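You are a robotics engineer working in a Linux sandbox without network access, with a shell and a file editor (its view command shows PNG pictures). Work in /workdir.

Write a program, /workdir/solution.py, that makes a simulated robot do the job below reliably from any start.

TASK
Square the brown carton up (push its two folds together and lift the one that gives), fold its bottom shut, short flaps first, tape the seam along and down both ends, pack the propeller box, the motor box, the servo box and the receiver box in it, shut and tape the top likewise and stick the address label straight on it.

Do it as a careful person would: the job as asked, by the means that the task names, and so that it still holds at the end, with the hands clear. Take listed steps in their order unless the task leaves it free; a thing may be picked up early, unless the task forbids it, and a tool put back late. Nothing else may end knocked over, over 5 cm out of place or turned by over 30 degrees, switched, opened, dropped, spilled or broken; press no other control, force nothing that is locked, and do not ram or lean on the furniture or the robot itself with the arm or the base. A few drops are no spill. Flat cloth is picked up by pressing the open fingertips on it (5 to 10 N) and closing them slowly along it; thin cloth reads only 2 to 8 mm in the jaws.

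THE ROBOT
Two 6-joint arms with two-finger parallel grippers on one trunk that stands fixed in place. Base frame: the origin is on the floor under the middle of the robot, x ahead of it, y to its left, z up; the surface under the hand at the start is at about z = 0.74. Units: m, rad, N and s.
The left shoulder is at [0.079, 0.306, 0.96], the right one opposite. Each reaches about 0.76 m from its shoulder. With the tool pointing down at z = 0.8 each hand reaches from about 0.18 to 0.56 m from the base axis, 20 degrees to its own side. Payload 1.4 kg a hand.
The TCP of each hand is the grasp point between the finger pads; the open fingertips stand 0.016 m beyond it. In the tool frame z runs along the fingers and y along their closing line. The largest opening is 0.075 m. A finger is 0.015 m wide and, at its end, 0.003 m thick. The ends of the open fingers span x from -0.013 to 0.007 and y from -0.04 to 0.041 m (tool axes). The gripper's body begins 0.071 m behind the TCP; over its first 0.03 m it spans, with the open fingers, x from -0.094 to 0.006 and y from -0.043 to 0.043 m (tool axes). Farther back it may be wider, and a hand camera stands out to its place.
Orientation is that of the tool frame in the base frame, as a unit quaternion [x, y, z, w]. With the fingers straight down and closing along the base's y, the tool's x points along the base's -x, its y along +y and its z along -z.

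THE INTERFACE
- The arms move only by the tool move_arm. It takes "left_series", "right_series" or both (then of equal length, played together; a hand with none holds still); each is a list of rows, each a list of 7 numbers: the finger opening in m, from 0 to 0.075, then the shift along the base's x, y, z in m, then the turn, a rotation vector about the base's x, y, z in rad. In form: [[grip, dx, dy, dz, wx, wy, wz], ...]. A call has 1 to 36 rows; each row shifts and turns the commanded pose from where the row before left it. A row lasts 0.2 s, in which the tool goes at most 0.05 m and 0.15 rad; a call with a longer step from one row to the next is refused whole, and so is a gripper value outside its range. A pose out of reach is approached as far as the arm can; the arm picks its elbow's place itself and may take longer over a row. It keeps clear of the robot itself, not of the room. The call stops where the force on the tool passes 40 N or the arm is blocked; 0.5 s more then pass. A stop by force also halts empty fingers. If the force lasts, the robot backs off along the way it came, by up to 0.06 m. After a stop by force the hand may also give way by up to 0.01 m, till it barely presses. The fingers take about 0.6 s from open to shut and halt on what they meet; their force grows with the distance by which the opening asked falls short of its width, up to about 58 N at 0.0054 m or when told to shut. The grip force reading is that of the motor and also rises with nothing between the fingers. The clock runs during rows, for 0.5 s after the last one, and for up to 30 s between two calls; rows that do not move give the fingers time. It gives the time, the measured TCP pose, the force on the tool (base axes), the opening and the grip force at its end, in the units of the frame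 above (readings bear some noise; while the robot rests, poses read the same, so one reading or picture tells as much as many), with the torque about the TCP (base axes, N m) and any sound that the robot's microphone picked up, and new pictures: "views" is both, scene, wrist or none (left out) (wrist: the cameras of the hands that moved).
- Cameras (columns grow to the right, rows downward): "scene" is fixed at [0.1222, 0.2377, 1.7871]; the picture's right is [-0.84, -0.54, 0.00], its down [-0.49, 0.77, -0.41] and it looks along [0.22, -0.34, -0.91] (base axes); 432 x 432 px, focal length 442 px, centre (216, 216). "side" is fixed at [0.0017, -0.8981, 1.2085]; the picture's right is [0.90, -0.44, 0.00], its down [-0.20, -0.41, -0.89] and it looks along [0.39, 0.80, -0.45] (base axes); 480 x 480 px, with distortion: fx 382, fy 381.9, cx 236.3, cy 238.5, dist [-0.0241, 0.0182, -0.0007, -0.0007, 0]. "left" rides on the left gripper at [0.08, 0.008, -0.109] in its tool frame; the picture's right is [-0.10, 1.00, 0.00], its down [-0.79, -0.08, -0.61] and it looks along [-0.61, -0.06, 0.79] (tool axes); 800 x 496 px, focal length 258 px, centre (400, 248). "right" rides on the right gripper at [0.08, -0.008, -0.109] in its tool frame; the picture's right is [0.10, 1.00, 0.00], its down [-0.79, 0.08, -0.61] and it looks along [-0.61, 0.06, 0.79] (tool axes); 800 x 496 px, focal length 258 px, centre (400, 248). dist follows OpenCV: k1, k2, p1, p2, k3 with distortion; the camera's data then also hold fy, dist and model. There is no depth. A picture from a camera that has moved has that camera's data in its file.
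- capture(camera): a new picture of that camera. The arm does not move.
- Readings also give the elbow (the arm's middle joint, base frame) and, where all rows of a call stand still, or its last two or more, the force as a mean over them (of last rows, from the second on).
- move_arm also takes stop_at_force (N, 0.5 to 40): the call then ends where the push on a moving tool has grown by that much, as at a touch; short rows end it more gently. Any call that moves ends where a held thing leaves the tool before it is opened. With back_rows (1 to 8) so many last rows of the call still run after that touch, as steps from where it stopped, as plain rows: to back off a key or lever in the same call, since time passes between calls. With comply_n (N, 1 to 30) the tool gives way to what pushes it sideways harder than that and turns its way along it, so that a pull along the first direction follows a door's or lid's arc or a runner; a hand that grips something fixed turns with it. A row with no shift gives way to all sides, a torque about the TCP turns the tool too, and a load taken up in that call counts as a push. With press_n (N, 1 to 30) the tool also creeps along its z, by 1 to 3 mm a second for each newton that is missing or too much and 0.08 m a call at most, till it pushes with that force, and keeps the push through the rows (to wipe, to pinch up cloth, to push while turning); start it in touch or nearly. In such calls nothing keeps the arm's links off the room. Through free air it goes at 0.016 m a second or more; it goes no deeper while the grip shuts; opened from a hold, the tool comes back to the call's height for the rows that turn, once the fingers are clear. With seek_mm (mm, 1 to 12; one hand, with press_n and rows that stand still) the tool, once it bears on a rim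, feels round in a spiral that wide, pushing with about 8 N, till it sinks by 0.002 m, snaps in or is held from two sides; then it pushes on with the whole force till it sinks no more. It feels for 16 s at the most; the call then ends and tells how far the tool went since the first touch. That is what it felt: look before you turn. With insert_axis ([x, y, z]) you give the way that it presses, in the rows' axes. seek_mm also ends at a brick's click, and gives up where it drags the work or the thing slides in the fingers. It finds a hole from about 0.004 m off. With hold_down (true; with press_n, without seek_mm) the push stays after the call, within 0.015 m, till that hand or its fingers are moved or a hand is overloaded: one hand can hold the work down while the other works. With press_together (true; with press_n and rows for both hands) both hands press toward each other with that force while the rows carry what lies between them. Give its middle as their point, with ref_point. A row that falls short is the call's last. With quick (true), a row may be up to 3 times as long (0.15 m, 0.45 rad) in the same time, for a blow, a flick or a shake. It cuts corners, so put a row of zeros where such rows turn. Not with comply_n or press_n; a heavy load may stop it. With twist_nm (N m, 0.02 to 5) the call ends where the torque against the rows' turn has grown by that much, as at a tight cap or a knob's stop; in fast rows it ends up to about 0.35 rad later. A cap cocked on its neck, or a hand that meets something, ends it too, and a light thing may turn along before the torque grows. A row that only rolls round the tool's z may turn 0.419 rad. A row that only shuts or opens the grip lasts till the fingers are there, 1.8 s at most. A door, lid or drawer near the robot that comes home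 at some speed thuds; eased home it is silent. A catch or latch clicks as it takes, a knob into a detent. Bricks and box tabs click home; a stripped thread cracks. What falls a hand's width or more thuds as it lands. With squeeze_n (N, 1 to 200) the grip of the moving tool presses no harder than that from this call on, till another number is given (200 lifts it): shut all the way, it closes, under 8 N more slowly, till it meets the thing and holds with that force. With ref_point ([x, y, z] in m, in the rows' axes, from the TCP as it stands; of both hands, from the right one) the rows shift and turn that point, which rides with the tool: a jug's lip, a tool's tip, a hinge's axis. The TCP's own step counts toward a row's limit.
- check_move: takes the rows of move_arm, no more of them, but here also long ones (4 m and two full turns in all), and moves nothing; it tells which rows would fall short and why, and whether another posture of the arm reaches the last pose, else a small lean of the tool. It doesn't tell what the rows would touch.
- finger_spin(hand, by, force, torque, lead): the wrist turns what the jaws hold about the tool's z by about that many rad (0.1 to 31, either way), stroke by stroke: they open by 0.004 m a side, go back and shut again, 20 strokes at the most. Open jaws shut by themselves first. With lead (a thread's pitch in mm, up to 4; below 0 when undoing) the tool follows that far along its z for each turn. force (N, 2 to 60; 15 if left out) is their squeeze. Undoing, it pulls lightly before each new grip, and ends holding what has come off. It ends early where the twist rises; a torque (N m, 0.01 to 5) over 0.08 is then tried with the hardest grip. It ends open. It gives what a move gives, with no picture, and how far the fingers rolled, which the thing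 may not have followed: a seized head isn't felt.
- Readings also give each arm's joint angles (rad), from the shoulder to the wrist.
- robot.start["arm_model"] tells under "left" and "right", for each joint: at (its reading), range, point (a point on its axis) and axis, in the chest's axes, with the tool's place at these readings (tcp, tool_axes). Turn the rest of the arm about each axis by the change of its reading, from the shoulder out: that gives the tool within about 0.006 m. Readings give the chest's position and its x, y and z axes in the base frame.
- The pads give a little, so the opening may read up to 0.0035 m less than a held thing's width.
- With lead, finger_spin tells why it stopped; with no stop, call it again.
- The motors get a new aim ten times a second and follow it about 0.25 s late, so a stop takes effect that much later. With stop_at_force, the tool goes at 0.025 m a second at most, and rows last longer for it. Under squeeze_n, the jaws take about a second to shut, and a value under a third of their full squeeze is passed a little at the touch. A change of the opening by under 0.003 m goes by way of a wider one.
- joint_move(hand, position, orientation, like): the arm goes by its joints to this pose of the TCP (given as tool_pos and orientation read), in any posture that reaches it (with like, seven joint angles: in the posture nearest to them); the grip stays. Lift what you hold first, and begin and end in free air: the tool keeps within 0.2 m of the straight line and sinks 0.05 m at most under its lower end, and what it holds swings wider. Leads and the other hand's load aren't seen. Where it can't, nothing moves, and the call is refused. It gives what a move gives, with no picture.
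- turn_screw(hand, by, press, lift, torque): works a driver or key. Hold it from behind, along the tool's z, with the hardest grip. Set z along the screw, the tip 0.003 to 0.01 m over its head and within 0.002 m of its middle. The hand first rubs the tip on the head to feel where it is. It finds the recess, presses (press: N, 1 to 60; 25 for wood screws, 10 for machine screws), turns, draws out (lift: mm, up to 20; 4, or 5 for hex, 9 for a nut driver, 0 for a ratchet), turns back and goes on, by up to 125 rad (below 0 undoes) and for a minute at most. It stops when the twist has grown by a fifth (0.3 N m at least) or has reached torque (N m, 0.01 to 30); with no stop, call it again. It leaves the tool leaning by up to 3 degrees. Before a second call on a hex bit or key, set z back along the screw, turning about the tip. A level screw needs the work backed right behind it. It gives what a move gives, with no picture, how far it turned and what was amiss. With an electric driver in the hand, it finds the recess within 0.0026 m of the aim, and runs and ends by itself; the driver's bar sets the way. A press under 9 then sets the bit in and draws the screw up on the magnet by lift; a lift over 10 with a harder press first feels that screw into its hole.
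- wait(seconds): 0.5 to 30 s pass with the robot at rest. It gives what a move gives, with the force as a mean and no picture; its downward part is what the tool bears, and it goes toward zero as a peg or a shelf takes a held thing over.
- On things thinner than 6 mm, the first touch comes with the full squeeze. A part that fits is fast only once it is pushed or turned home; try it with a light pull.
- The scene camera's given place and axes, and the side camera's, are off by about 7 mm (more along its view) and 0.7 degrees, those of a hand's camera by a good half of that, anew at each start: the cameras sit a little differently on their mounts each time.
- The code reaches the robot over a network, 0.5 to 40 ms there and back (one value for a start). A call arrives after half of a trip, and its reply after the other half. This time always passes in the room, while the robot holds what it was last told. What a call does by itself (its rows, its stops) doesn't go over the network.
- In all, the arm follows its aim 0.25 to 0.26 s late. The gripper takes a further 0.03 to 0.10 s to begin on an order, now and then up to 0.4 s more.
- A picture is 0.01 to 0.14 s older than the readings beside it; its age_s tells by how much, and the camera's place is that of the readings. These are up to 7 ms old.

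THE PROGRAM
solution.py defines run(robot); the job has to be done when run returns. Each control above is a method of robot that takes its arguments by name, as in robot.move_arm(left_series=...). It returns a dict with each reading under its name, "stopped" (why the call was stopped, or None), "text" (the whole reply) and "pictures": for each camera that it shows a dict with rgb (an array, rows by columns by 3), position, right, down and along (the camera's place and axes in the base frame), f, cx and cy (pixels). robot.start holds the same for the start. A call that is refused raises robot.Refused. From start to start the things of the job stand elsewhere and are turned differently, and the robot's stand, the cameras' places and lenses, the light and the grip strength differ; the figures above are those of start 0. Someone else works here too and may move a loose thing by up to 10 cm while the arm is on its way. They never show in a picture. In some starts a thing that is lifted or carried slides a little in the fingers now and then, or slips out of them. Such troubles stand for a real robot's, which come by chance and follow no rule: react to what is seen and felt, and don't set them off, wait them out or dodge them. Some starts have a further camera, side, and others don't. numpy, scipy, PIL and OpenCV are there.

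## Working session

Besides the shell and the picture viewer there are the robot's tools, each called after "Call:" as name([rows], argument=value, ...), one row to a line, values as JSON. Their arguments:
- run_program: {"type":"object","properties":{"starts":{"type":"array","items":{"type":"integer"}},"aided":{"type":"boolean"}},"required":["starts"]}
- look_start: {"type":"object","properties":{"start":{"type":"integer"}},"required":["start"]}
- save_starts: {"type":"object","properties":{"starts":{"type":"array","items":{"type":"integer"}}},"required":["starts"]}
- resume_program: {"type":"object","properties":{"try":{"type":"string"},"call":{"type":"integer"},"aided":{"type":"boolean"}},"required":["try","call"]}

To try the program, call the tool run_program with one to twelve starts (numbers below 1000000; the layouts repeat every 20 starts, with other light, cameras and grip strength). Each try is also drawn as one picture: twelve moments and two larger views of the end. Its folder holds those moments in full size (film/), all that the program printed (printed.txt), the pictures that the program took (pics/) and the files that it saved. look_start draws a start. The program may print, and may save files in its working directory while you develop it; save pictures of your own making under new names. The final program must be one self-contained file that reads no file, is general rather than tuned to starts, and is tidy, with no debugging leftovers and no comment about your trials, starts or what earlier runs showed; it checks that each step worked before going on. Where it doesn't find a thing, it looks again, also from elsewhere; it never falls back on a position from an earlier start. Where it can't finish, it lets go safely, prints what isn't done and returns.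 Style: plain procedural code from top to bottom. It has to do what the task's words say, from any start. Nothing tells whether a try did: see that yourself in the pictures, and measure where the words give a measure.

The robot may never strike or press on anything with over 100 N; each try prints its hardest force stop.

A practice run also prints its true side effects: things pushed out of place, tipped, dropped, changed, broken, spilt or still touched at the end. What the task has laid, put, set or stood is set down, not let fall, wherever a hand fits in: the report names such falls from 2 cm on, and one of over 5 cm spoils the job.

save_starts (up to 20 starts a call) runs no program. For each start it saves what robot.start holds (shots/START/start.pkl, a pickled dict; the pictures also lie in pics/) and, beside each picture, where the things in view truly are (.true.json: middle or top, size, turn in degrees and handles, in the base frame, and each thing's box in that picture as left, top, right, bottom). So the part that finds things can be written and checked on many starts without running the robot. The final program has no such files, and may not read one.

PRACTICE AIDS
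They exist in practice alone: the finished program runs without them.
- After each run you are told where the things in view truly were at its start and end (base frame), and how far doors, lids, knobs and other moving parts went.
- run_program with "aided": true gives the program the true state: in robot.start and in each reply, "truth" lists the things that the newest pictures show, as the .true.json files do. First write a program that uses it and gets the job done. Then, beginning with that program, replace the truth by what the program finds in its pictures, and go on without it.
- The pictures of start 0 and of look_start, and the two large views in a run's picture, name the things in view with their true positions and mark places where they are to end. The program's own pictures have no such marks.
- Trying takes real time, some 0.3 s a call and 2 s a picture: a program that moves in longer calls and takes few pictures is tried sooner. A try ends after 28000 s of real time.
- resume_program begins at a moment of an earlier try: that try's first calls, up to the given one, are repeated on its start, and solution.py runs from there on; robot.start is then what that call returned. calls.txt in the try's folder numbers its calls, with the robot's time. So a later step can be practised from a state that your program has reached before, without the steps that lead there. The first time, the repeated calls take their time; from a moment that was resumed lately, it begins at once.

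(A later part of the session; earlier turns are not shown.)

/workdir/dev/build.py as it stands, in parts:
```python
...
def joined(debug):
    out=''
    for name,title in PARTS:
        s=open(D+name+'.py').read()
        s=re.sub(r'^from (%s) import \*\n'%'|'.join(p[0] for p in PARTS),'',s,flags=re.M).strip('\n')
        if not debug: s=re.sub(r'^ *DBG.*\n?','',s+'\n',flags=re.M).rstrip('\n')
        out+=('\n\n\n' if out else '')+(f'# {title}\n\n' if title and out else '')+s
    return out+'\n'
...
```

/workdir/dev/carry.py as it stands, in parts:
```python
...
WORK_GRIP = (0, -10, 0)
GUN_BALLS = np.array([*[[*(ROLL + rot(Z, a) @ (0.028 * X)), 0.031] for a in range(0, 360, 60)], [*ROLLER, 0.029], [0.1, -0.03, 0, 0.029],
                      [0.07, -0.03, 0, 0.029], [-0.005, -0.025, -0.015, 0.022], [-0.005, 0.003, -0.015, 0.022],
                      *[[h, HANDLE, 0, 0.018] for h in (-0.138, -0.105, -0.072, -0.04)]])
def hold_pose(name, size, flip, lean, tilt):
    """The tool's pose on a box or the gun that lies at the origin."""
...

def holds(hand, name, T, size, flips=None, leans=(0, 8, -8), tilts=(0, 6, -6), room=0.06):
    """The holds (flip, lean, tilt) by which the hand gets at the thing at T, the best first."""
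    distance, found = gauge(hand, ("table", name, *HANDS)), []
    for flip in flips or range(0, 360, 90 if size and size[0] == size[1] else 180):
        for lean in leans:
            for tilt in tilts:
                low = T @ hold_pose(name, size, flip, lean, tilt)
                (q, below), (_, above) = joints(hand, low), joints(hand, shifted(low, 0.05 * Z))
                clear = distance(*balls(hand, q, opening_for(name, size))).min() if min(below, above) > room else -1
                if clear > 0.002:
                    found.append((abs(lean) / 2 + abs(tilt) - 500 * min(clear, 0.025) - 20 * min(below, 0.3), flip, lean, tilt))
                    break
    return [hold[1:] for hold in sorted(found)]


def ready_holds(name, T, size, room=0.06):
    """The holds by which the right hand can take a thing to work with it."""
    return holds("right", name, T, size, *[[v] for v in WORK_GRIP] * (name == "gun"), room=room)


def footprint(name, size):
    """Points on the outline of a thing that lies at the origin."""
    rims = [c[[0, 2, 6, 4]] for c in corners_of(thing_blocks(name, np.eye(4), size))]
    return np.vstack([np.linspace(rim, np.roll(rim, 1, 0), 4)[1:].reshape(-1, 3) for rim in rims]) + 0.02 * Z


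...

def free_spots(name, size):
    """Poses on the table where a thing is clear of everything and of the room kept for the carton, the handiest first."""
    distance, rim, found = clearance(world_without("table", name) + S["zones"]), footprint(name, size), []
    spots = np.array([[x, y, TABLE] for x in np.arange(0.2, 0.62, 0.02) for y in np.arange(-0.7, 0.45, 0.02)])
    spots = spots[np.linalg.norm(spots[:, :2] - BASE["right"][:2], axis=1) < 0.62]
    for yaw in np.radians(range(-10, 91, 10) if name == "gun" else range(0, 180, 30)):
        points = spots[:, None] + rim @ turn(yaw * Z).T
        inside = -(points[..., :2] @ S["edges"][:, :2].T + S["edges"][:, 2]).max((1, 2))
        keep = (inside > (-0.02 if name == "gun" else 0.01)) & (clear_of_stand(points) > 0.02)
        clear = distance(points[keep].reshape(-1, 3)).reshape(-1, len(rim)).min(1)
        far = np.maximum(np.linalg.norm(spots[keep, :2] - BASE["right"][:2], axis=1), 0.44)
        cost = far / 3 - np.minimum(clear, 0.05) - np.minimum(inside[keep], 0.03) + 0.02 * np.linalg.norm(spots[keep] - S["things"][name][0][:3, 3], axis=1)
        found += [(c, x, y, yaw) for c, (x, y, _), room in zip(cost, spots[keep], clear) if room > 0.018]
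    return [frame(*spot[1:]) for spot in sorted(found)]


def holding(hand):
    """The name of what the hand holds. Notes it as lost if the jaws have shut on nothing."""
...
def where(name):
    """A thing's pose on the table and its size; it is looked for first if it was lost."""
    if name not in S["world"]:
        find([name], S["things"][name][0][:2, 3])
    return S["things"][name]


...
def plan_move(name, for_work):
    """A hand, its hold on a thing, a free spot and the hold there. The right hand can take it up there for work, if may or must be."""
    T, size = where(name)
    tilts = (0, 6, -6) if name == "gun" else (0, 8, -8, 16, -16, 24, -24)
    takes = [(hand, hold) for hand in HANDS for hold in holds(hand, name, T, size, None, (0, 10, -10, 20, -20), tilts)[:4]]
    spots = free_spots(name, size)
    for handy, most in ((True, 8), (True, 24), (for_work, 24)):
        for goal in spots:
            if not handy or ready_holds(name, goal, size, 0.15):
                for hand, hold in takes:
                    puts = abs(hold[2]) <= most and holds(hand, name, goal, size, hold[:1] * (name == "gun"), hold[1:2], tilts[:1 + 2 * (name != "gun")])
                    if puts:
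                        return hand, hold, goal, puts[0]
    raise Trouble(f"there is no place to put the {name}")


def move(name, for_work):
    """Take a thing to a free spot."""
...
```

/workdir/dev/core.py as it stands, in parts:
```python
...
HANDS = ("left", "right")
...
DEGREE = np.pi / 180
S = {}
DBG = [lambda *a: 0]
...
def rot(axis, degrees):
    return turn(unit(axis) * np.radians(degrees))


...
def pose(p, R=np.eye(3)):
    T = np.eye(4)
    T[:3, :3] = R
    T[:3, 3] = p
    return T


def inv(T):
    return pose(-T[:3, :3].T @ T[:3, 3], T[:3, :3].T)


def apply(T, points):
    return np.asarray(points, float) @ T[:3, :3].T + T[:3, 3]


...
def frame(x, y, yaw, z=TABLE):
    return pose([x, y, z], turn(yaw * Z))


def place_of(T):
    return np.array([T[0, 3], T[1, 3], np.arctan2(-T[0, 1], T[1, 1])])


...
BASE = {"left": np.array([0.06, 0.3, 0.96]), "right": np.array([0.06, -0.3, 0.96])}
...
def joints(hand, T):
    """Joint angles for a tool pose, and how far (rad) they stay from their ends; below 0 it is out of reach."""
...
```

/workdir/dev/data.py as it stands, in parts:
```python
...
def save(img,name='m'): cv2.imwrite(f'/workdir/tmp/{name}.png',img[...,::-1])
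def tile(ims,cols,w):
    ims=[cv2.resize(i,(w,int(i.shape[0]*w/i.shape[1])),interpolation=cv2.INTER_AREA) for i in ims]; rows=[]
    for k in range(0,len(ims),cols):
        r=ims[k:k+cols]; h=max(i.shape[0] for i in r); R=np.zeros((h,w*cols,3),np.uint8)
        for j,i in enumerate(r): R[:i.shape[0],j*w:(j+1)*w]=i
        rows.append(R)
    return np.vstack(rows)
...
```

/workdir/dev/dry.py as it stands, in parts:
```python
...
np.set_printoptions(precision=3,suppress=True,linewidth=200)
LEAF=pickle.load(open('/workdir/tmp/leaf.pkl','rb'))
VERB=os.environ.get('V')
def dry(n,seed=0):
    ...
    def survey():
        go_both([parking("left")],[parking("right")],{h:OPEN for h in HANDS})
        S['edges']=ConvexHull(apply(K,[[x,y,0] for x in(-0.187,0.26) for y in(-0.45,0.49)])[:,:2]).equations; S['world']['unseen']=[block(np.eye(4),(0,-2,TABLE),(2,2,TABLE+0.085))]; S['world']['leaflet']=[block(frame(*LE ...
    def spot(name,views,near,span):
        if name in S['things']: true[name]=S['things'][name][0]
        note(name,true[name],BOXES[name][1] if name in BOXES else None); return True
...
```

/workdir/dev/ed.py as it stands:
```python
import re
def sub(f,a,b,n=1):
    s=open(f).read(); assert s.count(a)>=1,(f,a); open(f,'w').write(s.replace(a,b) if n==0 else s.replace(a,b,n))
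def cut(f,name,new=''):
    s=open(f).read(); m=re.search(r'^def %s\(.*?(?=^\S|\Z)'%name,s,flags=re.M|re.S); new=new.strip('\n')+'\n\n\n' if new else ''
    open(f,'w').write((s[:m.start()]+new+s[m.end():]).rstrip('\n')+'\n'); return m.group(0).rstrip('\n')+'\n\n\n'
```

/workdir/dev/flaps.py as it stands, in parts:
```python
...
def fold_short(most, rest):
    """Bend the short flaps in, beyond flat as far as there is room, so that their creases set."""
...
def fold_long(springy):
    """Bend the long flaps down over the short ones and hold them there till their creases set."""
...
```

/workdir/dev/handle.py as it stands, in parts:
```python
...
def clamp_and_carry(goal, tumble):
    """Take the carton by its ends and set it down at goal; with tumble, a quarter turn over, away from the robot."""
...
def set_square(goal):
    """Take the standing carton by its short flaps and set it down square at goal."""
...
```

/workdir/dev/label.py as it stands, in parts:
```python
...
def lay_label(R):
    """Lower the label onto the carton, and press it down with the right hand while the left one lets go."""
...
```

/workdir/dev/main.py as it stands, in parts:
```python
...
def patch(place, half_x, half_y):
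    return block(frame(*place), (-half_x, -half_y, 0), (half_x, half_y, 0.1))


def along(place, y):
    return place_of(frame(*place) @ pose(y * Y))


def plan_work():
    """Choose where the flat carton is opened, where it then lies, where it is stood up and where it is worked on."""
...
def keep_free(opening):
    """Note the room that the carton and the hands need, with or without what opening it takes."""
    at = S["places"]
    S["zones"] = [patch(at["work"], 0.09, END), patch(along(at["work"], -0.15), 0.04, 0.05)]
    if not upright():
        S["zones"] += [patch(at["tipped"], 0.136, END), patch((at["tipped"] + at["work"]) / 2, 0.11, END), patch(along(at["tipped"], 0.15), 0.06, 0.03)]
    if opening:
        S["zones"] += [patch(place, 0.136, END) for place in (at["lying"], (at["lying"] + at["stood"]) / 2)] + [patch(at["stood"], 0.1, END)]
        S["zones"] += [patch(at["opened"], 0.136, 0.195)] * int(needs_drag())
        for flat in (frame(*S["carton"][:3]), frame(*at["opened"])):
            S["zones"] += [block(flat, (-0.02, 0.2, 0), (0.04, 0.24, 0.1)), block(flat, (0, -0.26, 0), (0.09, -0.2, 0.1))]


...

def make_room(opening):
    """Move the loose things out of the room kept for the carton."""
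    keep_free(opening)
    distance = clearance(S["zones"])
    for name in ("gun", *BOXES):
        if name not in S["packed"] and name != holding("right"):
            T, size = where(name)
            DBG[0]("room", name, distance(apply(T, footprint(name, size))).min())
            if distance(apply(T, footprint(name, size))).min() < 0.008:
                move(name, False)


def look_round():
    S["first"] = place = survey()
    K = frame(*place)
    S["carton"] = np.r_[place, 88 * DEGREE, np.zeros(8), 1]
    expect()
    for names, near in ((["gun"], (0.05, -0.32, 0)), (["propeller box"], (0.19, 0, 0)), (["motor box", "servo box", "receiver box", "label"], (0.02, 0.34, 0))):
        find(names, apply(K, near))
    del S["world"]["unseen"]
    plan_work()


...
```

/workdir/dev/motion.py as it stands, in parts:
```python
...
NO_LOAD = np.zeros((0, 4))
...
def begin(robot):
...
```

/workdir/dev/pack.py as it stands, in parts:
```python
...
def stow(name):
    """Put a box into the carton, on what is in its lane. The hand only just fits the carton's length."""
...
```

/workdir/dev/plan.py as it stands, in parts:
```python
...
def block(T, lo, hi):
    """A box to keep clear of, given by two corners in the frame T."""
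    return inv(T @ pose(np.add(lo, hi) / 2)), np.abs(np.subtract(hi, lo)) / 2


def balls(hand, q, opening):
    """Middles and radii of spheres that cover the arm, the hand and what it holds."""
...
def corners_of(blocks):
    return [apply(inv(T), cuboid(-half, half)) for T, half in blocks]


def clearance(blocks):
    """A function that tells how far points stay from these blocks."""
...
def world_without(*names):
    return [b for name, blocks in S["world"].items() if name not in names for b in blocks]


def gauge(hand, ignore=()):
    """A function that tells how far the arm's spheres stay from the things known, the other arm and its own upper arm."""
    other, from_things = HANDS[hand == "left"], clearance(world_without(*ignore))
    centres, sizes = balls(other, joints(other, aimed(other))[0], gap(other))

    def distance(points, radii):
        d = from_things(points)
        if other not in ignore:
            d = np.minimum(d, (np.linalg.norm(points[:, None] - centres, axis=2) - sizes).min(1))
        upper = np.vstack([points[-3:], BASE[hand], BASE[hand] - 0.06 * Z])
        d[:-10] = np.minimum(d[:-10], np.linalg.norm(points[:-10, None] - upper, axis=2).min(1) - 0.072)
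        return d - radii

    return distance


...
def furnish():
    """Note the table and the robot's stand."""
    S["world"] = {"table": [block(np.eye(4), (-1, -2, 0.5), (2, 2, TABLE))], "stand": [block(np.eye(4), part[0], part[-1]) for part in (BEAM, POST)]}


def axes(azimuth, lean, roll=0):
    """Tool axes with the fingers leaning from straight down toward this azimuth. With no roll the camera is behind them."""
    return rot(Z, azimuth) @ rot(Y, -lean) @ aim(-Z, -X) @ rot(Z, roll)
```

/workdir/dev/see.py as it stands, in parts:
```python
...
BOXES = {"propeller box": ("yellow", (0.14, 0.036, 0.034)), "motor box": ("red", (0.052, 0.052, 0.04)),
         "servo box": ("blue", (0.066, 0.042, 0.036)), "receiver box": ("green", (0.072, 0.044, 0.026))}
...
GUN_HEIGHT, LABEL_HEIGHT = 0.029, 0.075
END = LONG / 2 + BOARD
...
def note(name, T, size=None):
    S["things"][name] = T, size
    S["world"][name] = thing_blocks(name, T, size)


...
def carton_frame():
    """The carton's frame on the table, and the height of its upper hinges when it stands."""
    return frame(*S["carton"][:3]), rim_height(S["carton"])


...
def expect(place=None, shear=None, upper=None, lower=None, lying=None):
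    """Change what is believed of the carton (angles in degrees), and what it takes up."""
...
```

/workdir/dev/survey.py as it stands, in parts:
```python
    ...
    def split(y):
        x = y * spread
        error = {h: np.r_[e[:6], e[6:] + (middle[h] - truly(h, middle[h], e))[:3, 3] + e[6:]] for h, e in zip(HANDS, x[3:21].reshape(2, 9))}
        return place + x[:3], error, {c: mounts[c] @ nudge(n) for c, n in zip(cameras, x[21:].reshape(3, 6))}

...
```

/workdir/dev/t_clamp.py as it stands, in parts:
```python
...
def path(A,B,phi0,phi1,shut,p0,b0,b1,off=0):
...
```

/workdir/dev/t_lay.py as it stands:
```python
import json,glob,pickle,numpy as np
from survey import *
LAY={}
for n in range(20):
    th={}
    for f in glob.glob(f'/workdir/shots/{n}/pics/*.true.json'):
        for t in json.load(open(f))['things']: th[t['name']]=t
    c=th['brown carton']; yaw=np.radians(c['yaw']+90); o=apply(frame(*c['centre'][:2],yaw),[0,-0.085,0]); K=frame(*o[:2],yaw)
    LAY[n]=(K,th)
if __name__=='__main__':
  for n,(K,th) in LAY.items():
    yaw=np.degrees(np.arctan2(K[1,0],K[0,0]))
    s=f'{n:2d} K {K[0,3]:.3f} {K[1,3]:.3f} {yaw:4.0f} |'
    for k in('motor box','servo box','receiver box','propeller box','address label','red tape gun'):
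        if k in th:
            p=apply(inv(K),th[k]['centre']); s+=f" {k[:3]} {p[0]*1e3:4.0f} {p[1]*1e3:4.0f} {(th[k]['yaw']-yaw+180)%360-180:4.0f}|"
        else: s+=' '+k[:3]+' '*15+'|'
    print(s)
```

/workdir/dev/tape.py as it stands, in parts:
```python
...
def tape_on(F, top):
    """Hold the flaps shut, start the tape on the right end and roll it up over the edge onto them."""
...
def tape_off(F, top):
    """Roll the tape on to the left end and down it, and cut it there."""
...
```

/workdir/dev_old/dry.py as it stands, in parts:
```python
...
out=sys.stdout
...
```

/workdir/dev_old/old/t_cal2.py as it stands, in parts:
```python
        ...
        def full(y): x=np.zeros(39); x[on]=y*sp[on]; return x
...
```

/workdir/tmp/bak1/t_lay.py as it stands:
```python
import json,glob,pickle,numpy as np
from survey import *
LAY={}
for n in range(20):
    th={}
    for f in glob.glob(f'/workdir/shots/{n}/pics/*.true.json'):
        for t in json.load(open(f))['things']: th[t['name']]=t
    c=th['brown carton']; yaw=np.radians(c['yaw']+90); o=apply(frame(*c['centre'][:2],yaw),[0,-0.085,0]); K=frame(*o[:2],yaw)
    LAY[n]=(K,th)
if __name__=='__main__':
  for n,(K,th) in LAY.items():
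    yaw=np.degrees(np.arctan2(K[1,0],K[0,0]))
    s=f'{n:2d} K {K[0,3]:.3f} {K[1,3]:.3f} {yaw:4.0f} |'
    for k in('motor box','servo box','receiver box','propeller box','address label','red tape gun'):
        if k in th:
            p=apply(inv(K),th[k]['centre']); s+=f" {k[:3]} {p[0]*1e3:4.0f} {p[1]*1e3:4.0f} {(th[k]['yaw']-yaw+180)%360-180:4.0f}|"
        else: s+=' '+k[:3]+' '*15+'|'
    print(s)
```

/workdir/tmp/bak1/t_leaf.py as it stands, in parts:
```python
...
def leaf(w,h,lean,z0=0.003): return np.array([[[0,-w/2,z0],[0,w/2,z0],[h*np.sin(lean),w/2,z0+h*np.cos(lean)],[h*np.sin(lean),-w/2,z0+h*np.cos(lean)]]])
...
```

```bash
cat /tmp/bash_jobs.1000/b39f7c88b666/stdout | cut -c1-330 | head -120
```

```text
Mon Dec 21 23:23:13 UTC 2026
== 0 t=945 calls=399 cpu=49 gun:r(180, 0, 0)->[ 300 -640]-0 pro:r(0, 0, 0)->[ 200 -540]120 rec:l(0, 20, -8)->[280 100]90 [0,0] [12,0] gun:r(0, 0, 0)->[ 340 -540]60 ser:r(0, 10, 8)->[ 220 -240]90 (-10,-90)
== 1 t=1010 calls=419 cpu=84 pro:r(0, -10, 16)->[560 -20]90 ser:l(180, 0, 0)->[280 200]-0 [0,0] [12,18] gun:r(180, -10, 0)->[360 120]-10 TROUBLE Trouble: the left hand finds no free way @require<require<travel<hover<clamp_and_carry mot:l(0, 0, 0)->[260  20]30 rec:l(0, -10, 0)->[240  20]30 (-20,90) TROUBLE Trouble: the left hand 
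== 3 t=919 calls=385 cpu=97 gun:r(180, -10, 0)->[ 260 -520]-0 [12,0] pro:r(180, -10, -8)->[ 480 -420]-0 mot:r(180, 20, 0)->[ 280 -280]30 ser:l(0, 0, 0)->[380  40]30 rec:l(180, 0, 0)->[400  80]-0 (-10,90)
== 4 t=925 calls=386 cpu=68 gun:r(180, 0, 0)->[ 280 -600]-0 pro:r(0, 0, 0)->[220 100]90 ser:r(0, 10, -8)->[ 200 -500]90 [-12,-6] [0,0] rec:l(180, 0, 0)->[280  80]-0 (0,90)
== 6 t=910 calls=395 cpu=66 gun:r(180, 0, 0)->[ 400 -540]-10 [6,0] gun:r(180, 0, 0)->[ 380 -460]30 pro:r(180, -20, -8)->[ 300 -360]60 mot:l(90, 0, 0)->[360  60]-0 ser:l(0, 0, 0)->[360  60]60 rec:l(0, 0, 0)->[380  60]30 (0,90)
== 7 t=932 calls=399 cpu=62 gun:r(180, -20, 0)->[ 220 -540]-10 pro:r(0, 0, 0)->[ 440 -560]90 mot:l(0, 0, 0)->[300 120]-0 [0,-12] [12,0] ser:l(180, -10, 0)->[280  80]-0 rec:l(180, 0, 0)->[280  80]-0 (0,90)
== 11 t=86 calls=53 cpu=12 TROUBLE Trouble: there is no place to put the gun @plan_move<move<make_room<square_up<attempt TROUBLE Trouble: there is no place to put the gun @plan_move<move<make_room<square_up<attempt TROUBLE Trouble: there is no place to put the gun @plan_move<move<make_room<square_up<attempt TROUBLE Trouble: ther
== 12 t=544 calls=245 cpu=171 gun:r(180, 0, 0)->[ 320 -540]10 [24,-12] TROUBLE Trouble: there is no place to put the propeller box @plan_move<move<fetch<stow<pack TROUBLE Trouble: there is no place to put the propeller box @plan_move<move<fetch<stow<pack TROUBLE Trouble: there is no place to put the propeller box @plan_move<move
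== 13 t=928 calls=388 cpu=39 gun:r(180, -20, 0)->[ 220 -540]-10 pro:r(0, 0, 0)->[ 420 -560]90 [6,-12] [6,0] ser:l(0, 10, 0)->[300  60]-0 rec:l(0, 0, 0)->[300  60]-0 (0,90)
== 14 t=874 calls=362 cpu=47 gun:r(180, 0, 0)->[ 300 -660]-0 pro:r(180, 0, 8)->[ 240 -540]-0 mot:l(180, 0, 0)->[260  40]60 [0,0] (-40,-90)
== 15 t=998 calls=418 cpu=83 gun:r(180, -10, 0)->[ 320 -440]10 [0,0] gun:r(180, 0, 0)->[400 120]-10 TROUBLE Trouble: the left hand finds no free way @require<require<travel<hover<clamp_and_carry pro:r(0, 20, 0)->[ 480 -400]30 mot:l(90, 0, 0)->[260  20]30 ser:l(0, 0, 0)->[280  20]30 rec:l(0, 0, 0)->[260  20]30 (0,-90) TROUBLE Tro
== 16 t=89 calls=60 cpu=12 gun:r(180, 0, 0)->[ 260 -600]-0 TROUBLE Trouble: there is no place to put the propeller box @plan_move<move<make_room<square_up<attempt TROUBLE Trouble: there is no place to put the propeller box @plan_move<move<make_room<square_up<attempt TROUBLE Trouble: there is no place to put the propeller box @pl
== 9 t=897 calls=376 cpu=66 gun:r(180, 0, 0)->[ 220 -580]-10 pro:r(0, 0, 0)->[ 420 -540]-0 [0,-6] [12,0] ser:l(0, 10, 0)->[300  60]90 (0,90)
== 10 t=899 calls=374 cpu=76 gun:r(180, -10, 0)->[ 260 -540]-0 pro:r(180, 0, 0)->[ 480 -540]90 [0,0] ser:l(0, 0, 0)->[340  60]30 rec:l(0, 0, 0)->[360  80]-0 (0,90)
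== 17 t=883 calls=364 cpu=137 gun:r(180, 0, 0)->[ 280 -580]-0 [6,-6] mot:l(270, 10, 0)->[300  20]30 ser:l(0, 10, 0)->[300  60]90 (0,90)
== 8 t=930 calls=397 cpu=62 gun:r(180, -20, 0)->[ 260 -520]-0 pro:r(180, 0, 0)->[ 480 -480]90 [0,0] [-6,0] mot:l(90, 0, 0)->[280  80]-0 ser:l(180, 0, 0)->[280  80]-0 rec:l(180, 0, 0)->[280  80]-0 (-20,90)
carry<clamp_and_carry<stand_up l label 12:2
carry<clamp_and_carry<turn_over l motor box 4:1
clamp_and_carry<stand_up l label 12:1
clamp_and_carry<turn_over l gun 1:3
drag<square_up r gun 1:-3
let_up<tape_off<tape_seam b arms 0:-17 1:-17 3:-17 4:-17 6:-16 7:-17 12:-6
let_up<tape_off<tape_seam b arms 13:-17 14:-17 15:-17 9:-17 10:-17 17:-17 8:-17
lower<meet_folds<drag r gun 1:-11
lower<meet_folds<drag r stand 1:-6
lower<meet_folds<open_up r gun 1:-3
lower<meet_folds<open_up r stand 1:4
press_down<tape_off<tape_seam b arms 0:-12 1:-12 3:-12 4:-12 6:-18 7:-12 12:-22
press_down<tape_off<tape_seam b arms 13:-12 14:-12 15:-12 9:-12 10:-12 17:-12 8:-12
push_folds<drag<square_up r gun 1:2
push_folds<drag<square_up r stand 1:-2
push_folds<open_up<square_up r stand 1:-0
put<move<fetch r J3 3:-2
release<put<move l stand 15:3
release<stow<pack r carton 0:-5 1:-5 3:-5 4:-5 6:-5 7:-5
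release<stow<pack r carton 13:-5 14:-5 15:-5 9:-5 10:-5 17:-5 8:-5
roll<tape_off<tape_seam b arms 0:-18 1:-18 3:-18 4:-18 6:-18 7:-18 12:-23
roll<tape_off<tape_seam b arms 13:-18 14:-18 15:-18 9:-18 10:-18 17:-18 8:-18
roll<tape_off<tape_seam r stand 0:4 1:4 4:4 7:4
roll<tape_off<tape_seam r stand 13:4 14:4 15:4 9:4 10:4 17:4 8:4
take<move<fetch r stand 1:-2
take<move<make_room l label 0:3
take<move<make_room r stand 13:0 8:-2
take<move<make_room r stand 7:-1
travel<hover<press_down b arms 0:-11 1:-11 3:-11 4:-11 6:-11 7:-11 12:-14
travel<hover<press_down b arms 13:-11 14:-11 15:-11 9:-11 10:-11 17:-11 8:-11
```

```bash
cd /workdir/dev; cat > t_map.py <<'EOF'
import sys,pickle
from main import *
from t_lay import LAY
from data import save,tile
LEAF=pickle.load(open('/workdir/tmp/leaf.pkl','rb'))
def px(p): p=np.asarray(p); return np.c_[(0.5-p[:,1])*400,(0.85-p[:,0])*400].astype(np.int32)
def drawmap(tag=''):
    im=np.full((320,520,3),255,np.uint8)
    from scipy.spatial import HalfspaceIntersection as HI
    P=HI(S['edges'],S['first'][:2]).intersections; cv2.fillConvexPoly(im,cv2.convexHull(px(P)),(220,220,220))
    col={'gun':(255,120,0),'propeller box':(220,200,0),'motor box':(255,0,0),'servo box':(0,0,255),'receiver box':(0,160,0),'label':(0,0,0),'stand':(90,90,90),'leaflet':(255,0,255),'carton':(150,100,50)}
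    for b in corners_of(S['zones']): cv2.polylines(im,[cv2.convexHull(px(b))],True,(0,200,200))
    for n,bl in S['world'].items():
        if n in col:
            for b in corners_of(bl): cv2.polylines(im,[cv2.convexHull(px(b))],True,col[n],2 if n!='carton' else 1)
    for h in HANDS: cv2.circle(im,tuple(px([BASE[h]])[0].tolist()),int(0.5*400),(180,180,255))
    cv2.putText(im,tag,(5,20),0,0.7,(0,0,0)); return im
if __name__=='__main__':
  ims=[]
  for n in map(int,sys.argv[1:]):
    K,th=LAY[n]; rng=np.random.default_rng(n); furnish(); S.update(things={},guesses=[],taped=[],first=place_of(K))
    for name in BOXES: t=th[name]; note(name,frame(*t['centre'][:2],np.radians(t['yaw'])),BOXES[name][1])
    t=th['address label']; note('label',frame(*t['centre'][:2],np.radians(t['yaw']+90)))
    t=th.get('red tape gun'); note('gun',frame(*t['centre'][:2],np.radians(t['yaw'])) if t else K@frame(rng.uniform(-0.03,0.05),rng.uniform(-0.34,-0.275),np.radians(rng.uniform(-16,10)),0))
    S['edges']=ConvexHull(apply(K,[[x,y,0] for x in(-0.187,0.26) for y in(-0.45,0.49)])[:,:2]).equations
    S['world']['leaflet']=[block(frame(*LEAF[n])@pose(0*X,rot(Y,30)),(-0.005,-0.215,0),(0.0,0.215,0.305))]
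    S['carton']=np.r_[place_of(K),88*DEGREE,np.zeros(8),1]; expect(); plan_work(); keep_free(True); ims.append(drawmap(str(n)))
  save(tile(ims,3,520))
EOF
python3 t_map.py 1 11 15 12 16 0; python3 - <<'EOF'
import sys; sys.path.insert(0,'/workdir/dev')
from data import *
ims=[cv2.imread(f'/workdir/shots/{n}/pics/000_scene.png')[...,::-1] for n in (1,11,15,12,16,0)]
a=cv2.imread('/workdir/tmp/m.png')[...,::-1]; save(np.vstack([a,tile(ims,6,260)]))
EOF
```

```text
(no output)
```

View /workdir/tmp/m.png

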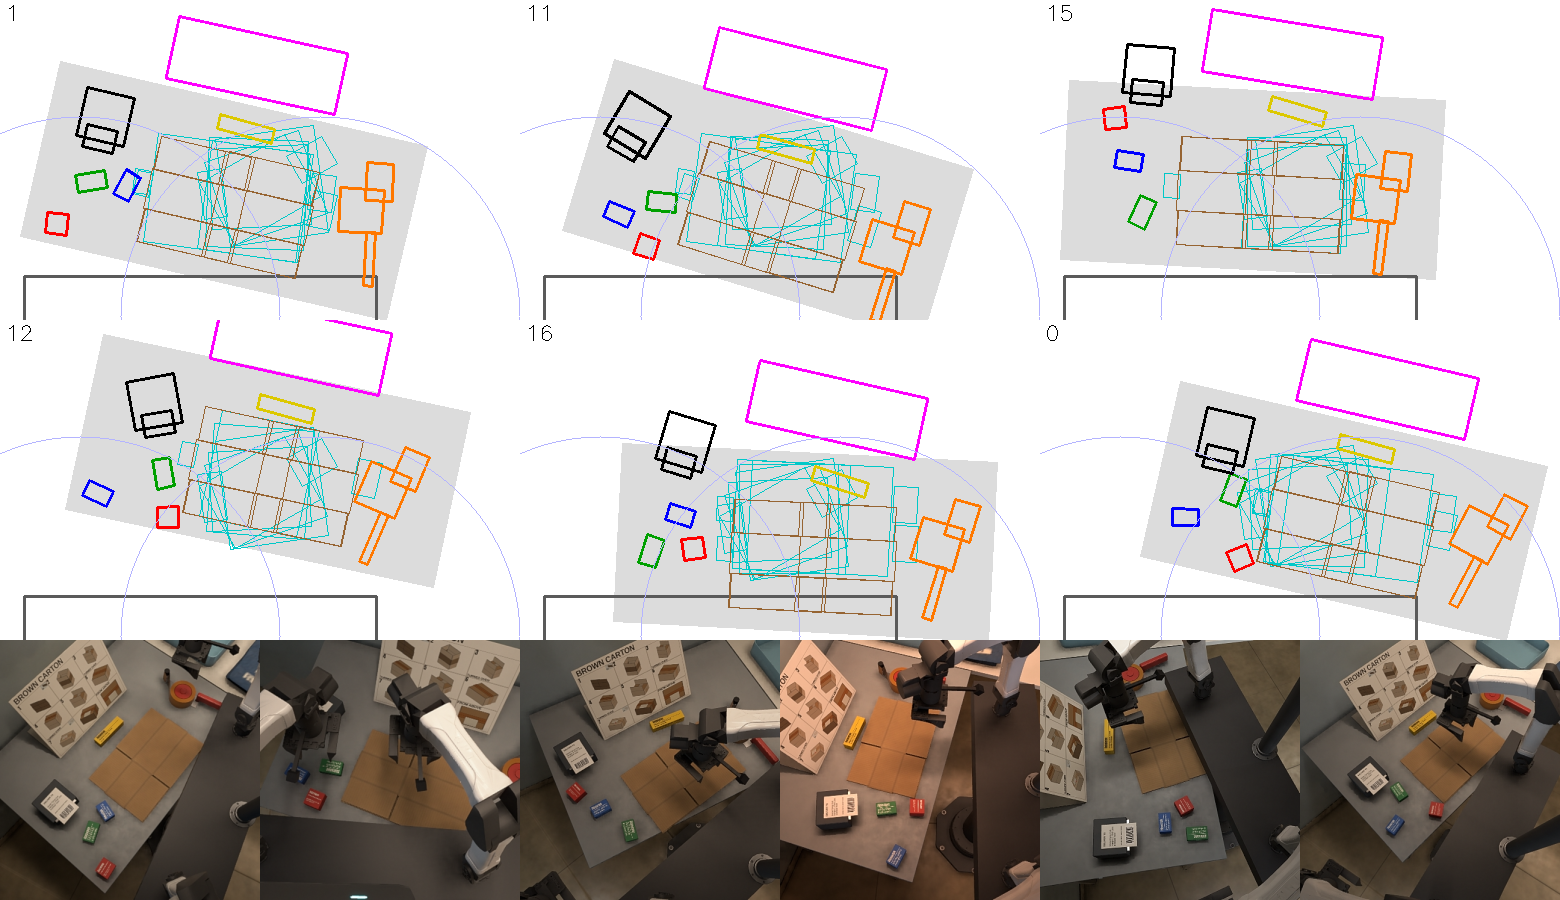

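```bash
cd /workdir/dev; python3 - <<'EOF'
from ed import *
sub('dry.py',"S['edges']=ConvexHull(apply(K,[[x,y,0] for x in(-0.187,0.26) for y in(-0.45,0.49)])[:,:2]).equations;","S['edges']=np.vstack([ConvexHull(apply(frame(*LEAF[n][:2],-13*DEGREE),[[x,y,0] for x in(-0.467,0.15) for y in(-0.45,0.47)])[:,:2]).equations,[1,0,-0.71]]);")
sub('t_map.py',"S['edges']=ConvexHull(apply(K,[[x,y,0] for x in(-0.187,0.26) for y in(-0.45,0.49)])[:,:2]).equations","S['edges']=np.vstack([ConvexHull(apply(frame(*LEAF[n][:2],-13*DEGREE),[[x,y,0] for x in(-0.467,0.15) for y in(-0.45,0.47)])[:,:2]).equations,[1,0,-0.71]])")
sub('plan.py','''def gauge(hand, ignore=()):''','''def gauge(hand, ignore=(), also=()):''')
sub('plan.py','''clearance(world_without(*ignore))''','''clearance([*world_without(*ignore), *also])''')
sub('carry.py','''tilts=(0, 6, -6), room=0.06):''','''tilts=(0, 6, -6), room=0.06, also=()):''')
sub('carry.py','''gauge(hand, ("table", name, *HANDS)), []''','''gauge(hand, ("table", name, *HANDS), also), []''')
cut('carry.py','ready_holds','''
def ready_holds(name, T, size, later=False):
    """The holds by which the right hand can take a thing to work with it: now, or later, with the carton open on its work spot."""
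    carton = block(frame(*S["places"]["work"]), (-0.095, -0.13, 0), (0.095, 0.13, 0.19))
    return holds("right", name, T, size, *[[v] for v in WORK_GRIP] * (name == "gun"), room=0.14 if later else 0.06, also=[carton] * later)
''')
sub('carry.py','ready_holds(name, goal, size, 0.15)','ready_holds(name, goal, size, True)')
sub('carry.py','''    distance, rim, found = clearance(world_without("table", name) + S["zones"]), footprint(name, size), []''','''    distance, rim, found = clearance(world_without("table", name) + zones_for(name)), footprint(name, size), []''')
sub('carry.py','def free_spots(','''def zones_for(name):
    """The room that a thing has to leave free: that kept for the carton and the hands and, unless it is the gun, for the gun at work."""
    return S["zones"] + [block(frame(*S["places"]["work"]), (-0.04, -0.2, 0), (0.04, 0.17, 0.1))] * (name != "gun")


def free_spots(''')
sub('main.py','[patch(at["work"], 0.09, END), patch(along(at["work"], -0.15), 0.04, 0.05)]','[patch(at["work"], 0.09, END + 0.01)]')
cut('main.py','make_room','''
def make_room(opening):
    """Move the loose things out of the room kept for the carton, and from where the carton would shut the right hand out."""
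    keep_free(opening)
    for name in ("gun", *BOXES):
        if name not in S["packed"] and name != holding("right"):
            T, size = where(name)
            clear = clearance(zones_for(name))(apply(T, footprint(name, size))).min()
            DBG[0]("room", name, clear)
            if clear < 0.006 or (opening and name in BOXES and T[1, 3] < -0.08 and not ready_holds(name, T, size, True)):
                move(name, False)
''')
sub('carry.py','if room > 0.018]','if room > 0.015]')
sub('carry.py','range(-10, 91, 10)','range(-20, 91, 10)')
sub('main.py','block(flat, (0, -0.26, 0), (0.09, -0.2, 0.1))','block(flat, (-0.01, -0.265, 0), (0.09, -0.2, 0.1))')
EOF
./D "1 11 12 6" "15 16 2 18"
```

```text
== 1 t=1013 calls=429 cpu=183 gun:r(180, -20, 0)->[ 460 -440]-10 pro:r(0, 10, 0)->[ 220 -380]90 ser:l(180, 0, 0)->[300 200]-0 [0,-12] [12,0] gun:r(180, 0, 0)->[400 100]-10 TROUBLE Trouble: the left hand finds no free way @require<require<travel<hover<clamp_and_carry mot:l(0, 0, 0)->[240  40]150 rec:l(0, -10, 0)->[240  20]30 (-20,90) TROUBLE Trouble: the left hand finds no free way @require<require<travel<hover<lay_la
== 11 t=86 calls=53 cpu=22 TROUBLE Trouble: there is no place to put the gun @plan_move<move<make_room<square_up<attempt TROUBLE Trouble: there is no place to put the gun @plan_move<move<make_room<square_up<attempt TROUBLE Trouble: there is no place to put the gun @plan_move<move<make_room<square_up<attempt TROUBLE Trouble: there is no place to put the gun @plan_move<move<make_room<square_up<attempt TROUBLE Trouble: 
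== 12 t=105 calls=64 cpu=29 gun:r(180, 0, 0)->[ 300 -520]10 TROUBLE Trouble: there is no place to put the propeller box @plan_move<move<make_room<square_up<attempt TROUBLE Trouble: there is no place to put the propeller box @plan_move<move<make_room<square_up<attempt TROUBLE Trouble: there is no place to put the propeller box @plan_move<move<make_room<square_up<attempt TROUBLE Trouble: there is no place to put the pr
== 6 t=904 calls=394 cpu=82 gun:r(180, 0, 0)->[ 420 -540]-10 pro:r(180, -10, -8)->[ 280 -440]-0 [6,0] gun:r(180, 0, 0)->[ 460 -440]40 mot:l(90, 0, 0)->[380 100]-0 ser:l(0, 0, 0)->[380 100]-0 rec:l(0, 0, 0)->[380 100]-0 (0,90)
== 15 t=998 calls=419 cpu=208 gun:r(180, -10, 0)->[ 460 -440]-10 pro:r(0, 20, 0)->[ 320 -360]-0 [0,0] gun:r(180, 10, 0)->[420 120]-10 TROUBLE Trouble: the left hand finds no free way @require<require<travel<hover<clamp_and_carry mot:l(90, 10, 0)->[280  60]-0 ser:l(0, 0, 0)->[260  40]30 rec:l(0, 0, 0)->[280  40]30 (-10,-90) TROUBLE Trouble: the left hand finds no free way @require<require<travel<hover<lay_label (0,90)
== 16 t=897 calls=377 cpu=60 gun:r(180, 0, 0)->[ 280 -600]-0 pro:r(0, 10, 0)->[ 460 -540]-0 [-6,0] [0,0] ser:l(0, -20, 0)->[240  80]-0 (0,90)
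== 2 t=898 calls=376 cpu=59 gun:r(180, -20, 0)->[ 260 -500]-0 pro:r(180, -10, 0)->[ 480 -480]90 rec:r(0, -10, -16)->[ 240 -380]-0 [6,0] ser:l(0, 0, 0)->[320 100]-0 (0,90)
== 18 t=919 calls=385 cpu=52 gun:r(180, 0, 0)->[ 200 -520]-0 pro:r(180, 0, 0)->[ 480 -540]-0 mot:l(90, 0, 0)->[260 120]-0 [0,0] [6,0] ser:l(0, 0, 0)->[260  80]60 (0,90)
carry<clamp_and_carry<turn_over l stand 16:2
clamp_and_carry<turn_over l stand 16:-8
let_up<tape_off<tape_seam b arms 15:-17 16:-16 2:-17 18:-17
let_up<tape_off<tape_seam b arms 1:-17 6:-16
press_down<tape_off<tape_seam b arms 15:-12 16:-11 2:-12 18:-12
press_down<tape_off<tape_seam b arms 1:-12 6:-18
push_folds<drag<square_up r stand 16:1
release<stow<pack r carton 15:-5 16:-5 2:-5 18:-5
release<stow<pack r carton 1:-5 6:-5
roll<tape_off<tape_seam b arms 15:-18 16:-16 2:-18 18:-18
roll<tape_off<tape_seam b arms 1:-18 6:-18
roll<tape_off<tape_seam r stand 15:4 16:-19 2:4 18:4
roll<tape_off<tape_seam r stand 1:4
take<fetch<stow r leaflet 16:4
take<move<make_room r stand 1:-2
take<move<make_room r stand 2:-2
take<move<make_room r table 2:3
travel<hover<clamp_and_carry l stand 16:-10
travel<hover<press_down b arms 15:-11 16:-10 2:-11 18:-11
travel<hover<press_down b arms 1:-11 6:-11
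```

```bash
cd /workdir/dev; cat > t_work.py <<'EOF'
"""Joint room and stand clearance of all contact moves, by work spot (empty table)."""
import sys,traceback,itertools,build,pickle
import numpy as np
G={}; exec(compile(build.joined(True),'lib','exec'),G); globals().update({k:v for k,v in G.items() if not k.startswith('__')})
start=pickle.load(open('/workdir/shots/2/start.pkl','rb'))
def trial(wx,wy,wyaw=30):
    class R: pass
    R.start=start; begin(R); furnish(); S.update(packed=[],taped=[],tries=0); S['reading']=dict(start); worst={}
    stand=clearance(S['world']['stand'])
    def check(h,T):
        w=[f.name for f in traceback.extract_stack() if f.name in NAMES][-1]
        q,room=joints(h,T); P,r=balls(h,q,0.03); up=np.vstack([P[-3:],BASE[h],BASE[h]-0.06*Z])
        own=(np.linalg.norm(P[:-10,None]-up,axis=2).min(1)-0.072-r[:-10]).min()
        for k,v in (('J',room*100),('S',(stand(P)-r).min()*1000),('O',own*1000)): worst[w,h[0],k]=min(worst.get((w,h[0],k),999),v)
    def play(paths,grips=None,**o):
        for h,p in paths.items():
            for T in p[::3]+p[-1:]: check(h,T)
            S['sent'][h]=p[-1]; S['reading'][h+'_tool_pos']=p[-1][:3,3]; S['reading'][h+'_orientation']=Rotation.from_matrix(p[-1][:3,:3]).as_quat()
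    def travel(h,T,grip=None): play({h:[T]})
    nop=lambda *a,**k:0
    G.update(play=play,travel=travel,park=nop,see_carton=nop,check_unmoved=nop,pause=nop,require=nop,fetch=nop,holding=lambda h:'gun',to_read=lambda h,T:T,truly=lambda h,T,e:T)
    work=np.array([wx,wy,wyaw*DEGREE]); stood=np.array([wx+0.008,wy,3*DEGREE]); tipped=np.array([wx+0.01,wy-0.03,8*DEGREE])
    S['carton']=np.r_[stood,np.zeros(9),0]; expect(); set_square(work); fold_short((150,150),(88,88)); fold_long(False)
    def taping():
        grip=hold_pose('gun',None,*WORK_GRIP); load=GUN_BALLS+(0,0,GUN_HEIGHT,0); S['held']['right']=('gun',WORK_GRIP,grip); S['load']['right']=np.c_[apply(inv(grip),load[:,:3]),load[:,3]]
        F,top=carton_frame(); tape_on(F,top); tape_off(F,top); S['load']['right']=NO_LOAD
    taping(); clamp_and_carry(tipped,True); clamp_and_carry(work+(0.012,0,0),True); expect(work)
    for name in BOXES:
        size=BOXES[name][1]; S['things'][name]=(np.eye(4),size); S['held']['right']=(name,(0,0,0),hold_pose(name,size,0,0,0)); stow(name); S['packed'].append(name)
    fold_short((100,135),(60,80)); fold_long(True); taping()
    try: lay_label(axes(0,65,90))
    except Exception as e: print(e)
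    print(f'{wx:.3f} {wy:.2f} {wyaw}',' '.join(f'{w}.{h}{k}{v:.0f}' for (w,h,k),v in worst.items() if v<(6 if k=='J' else 8)),flush=True)
NAMES=('set_square','fold_short','fold_long','start_long','tape_on','tape_off','clamp_and_carry','stow','lay_label')
for a in sys.argv[1:]: trial(*map(float,a.split(',')))
EOF
export OMP_NUM_THREADS=1; (python3 t_work.py 0.375,-0.24 0.375,-0.2 0.375,-0.15 0.375,-0.11 0.375,-0.08 0.375,-0.05 0.375,-0.1,25 0.35,-0.15 0.35,-0.2 0.35,-0.15,24 > ../tmp/d1.txt 2>&1 &); python3 t_work.py 0.39,-0.2 0.39,-0.15 0.39,-0.11 0.39,-0.08 0.42,-0.2 0.42,-0.15 0.42,-0.11 0.42,-0.08 0.42,-0.15,36 0.36,-0.24,24 2>&1 | tail -12; sleep 3; cat ../tmp/d1.txt | tail -12
```

```text
0.390 -0.20 30 tape_off.rS7 tape_off.lJ-1 clamp_and_carry.rJ3
0.390 -0.15 30 tape_off.rS7
0.390 -0.11 30 tape_off.rS6 start_long.lJ6
0.390 -0.08 30 tape_off.rS5 start_long.lJ-5
0.420 -0.20 30 set_square.lJ-8 tape_off.lJ-6 clamp_and_carry.rJ-18
0.420 -0.15 30 tape_off.lJ2
0.420 -0.11 30 
0.420 -0.08 30 start_long.lJ0
0.420 -0.15 36.0 clamp_and_carry.rJ-15
0.360 -0.24 24.0 tape_off.rS-7 tape_off.lJ-6 clamp_and_carry.rJ-8
0.375 -0.24 30 set_square.lJ-4 tape_off.rS-6 tape_off.lJ-6 clamp_and_carry.rJ-10
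0.375 -0.20 30 tape_off.rS-7
0.375 -0.15 30 tape_off.rS-7
0.375 -0.11 30 tape_off.rS-8 start_long.lJ4
0.375 -0.08 30 tape_off.rS-9 start_long.lJ-7
0.375 -0.05 30 tape_off.rS-9 start_long.lJ-20
0.375 -0.10 25.0 tape_off.rS3 start_long.lJ-5
0.350 -0.15 30 tape_off.rS-19 clamp_and_carry.lS-2
0.350 -0.20 30 tape_off.rS-18 clamp_and_carry.lS-2
0.350 -0.15 24.0 tape_off.rS-17
```

```bash
cd /workdir/dev; wc -l *.py | tail -50; cat D; cat G; cat ed.py
```

```text
    11 rd.py
    25 rect.py
   189 see.py
   186 survey.py
    11 t_box.py
    41 t_cal.py
    30 t_cal3.py
    12 t_cal4.py
    28 t_cal5.py
     7 t_cal6.py
    20 t_cfit.py
    12 t_cfit2.py
    31 t_clamp.py
    26 t_col.py
    13 t_flap.py
    11 t_flat.py
    34 t_fric.py
    22 t_gun.py
    14 t_gun2.py
    13 t_gun3.py
    13 t_gunfit.py
    34 t_hold.py
    13 t_lab.py
    18 t_lay.py
    14 t_leaf.py
    14 t_leaf2.py
    14 t_log.py
    22 t_long.py
    28 t_map.py
    13 t_pack.py
    13 t_piv.py
    24 t_pose.py
    29 t_pose2.py
    21 t_pose3.py
    14 t_pose4.py
    20 t_prop.py
    19 t_see.py
    23 t_short.py
    24 t_tab.py
    11 t_tint.py
    14 t_top.py
    27 t_tum.py
    21 t_tum2.py
    11 t_vp.py
    35 t_work.py
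    10 t_x.py
   135 tape.py
    39 tt.py
    81 wrap.py
  3402 total
#!/bin/bash
# D "layouts" "layouts": two dry runs side by side
cd /workdir/dev; export OMP_NUM_THREADS=1 OPENBLAS_NUM_THREADS=1
python3 dry.py $1 > ../tmp/d1.txt 2>&1 & python3 dry.py $2 > ../tmp/d2.txt 2>&1; wait
cat ../tmp/d1.txt ../tmp/d2.txt | grep "^==" | cut -c1-420; cat ../tmp/d1.txt ../tmp/d2.txt | grep -v "^==" | sort | cut -c1-150
#!/bin/bash
# G RUN_startK [from [to]] : summary lines, or everything between two calls
f=$(ls -d /workdir/runs/*$1 | tail -1)/log.txt
if [ -z "$2" ]; then awk '/^#/{n=substr($1,2)} /^==|^  > |Trouble|STOP|!|backing/ && !/> (roll|carry|room|bare)/{print (substr($0,1,1)=="#"?"":n) $0}' $f | cut -c1-210
else awk -v a=$2 -v b=${3:-99999} '/^#/{n=substr($1,2)+0} n>=a&&n<=b' $f | grep -v " pic " | cut -c1-210; fi
import re
def sub(f,a,b,n=1):
    s=open(f).read(); assert s.count(a)>=1,(f,a); open(f,'w').write(s.replace(a,b) if n==0 else s.replace(a,b,n))
def cut(f,name,new=''):
    s=open(f).read(); m=re.search(r'^def %s\(.*?(?=^\S|\Z)'%name,s,flags=re.M|re.S); new=new.strip('\n')+'\n\n\n' if new else ''
    open(f,'w').write((s[:m.start()]+new+s[m.end():]).rstrip('\n')+'\n'); return m.group(0).rstrip('\n')+'\n\n\n'
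```

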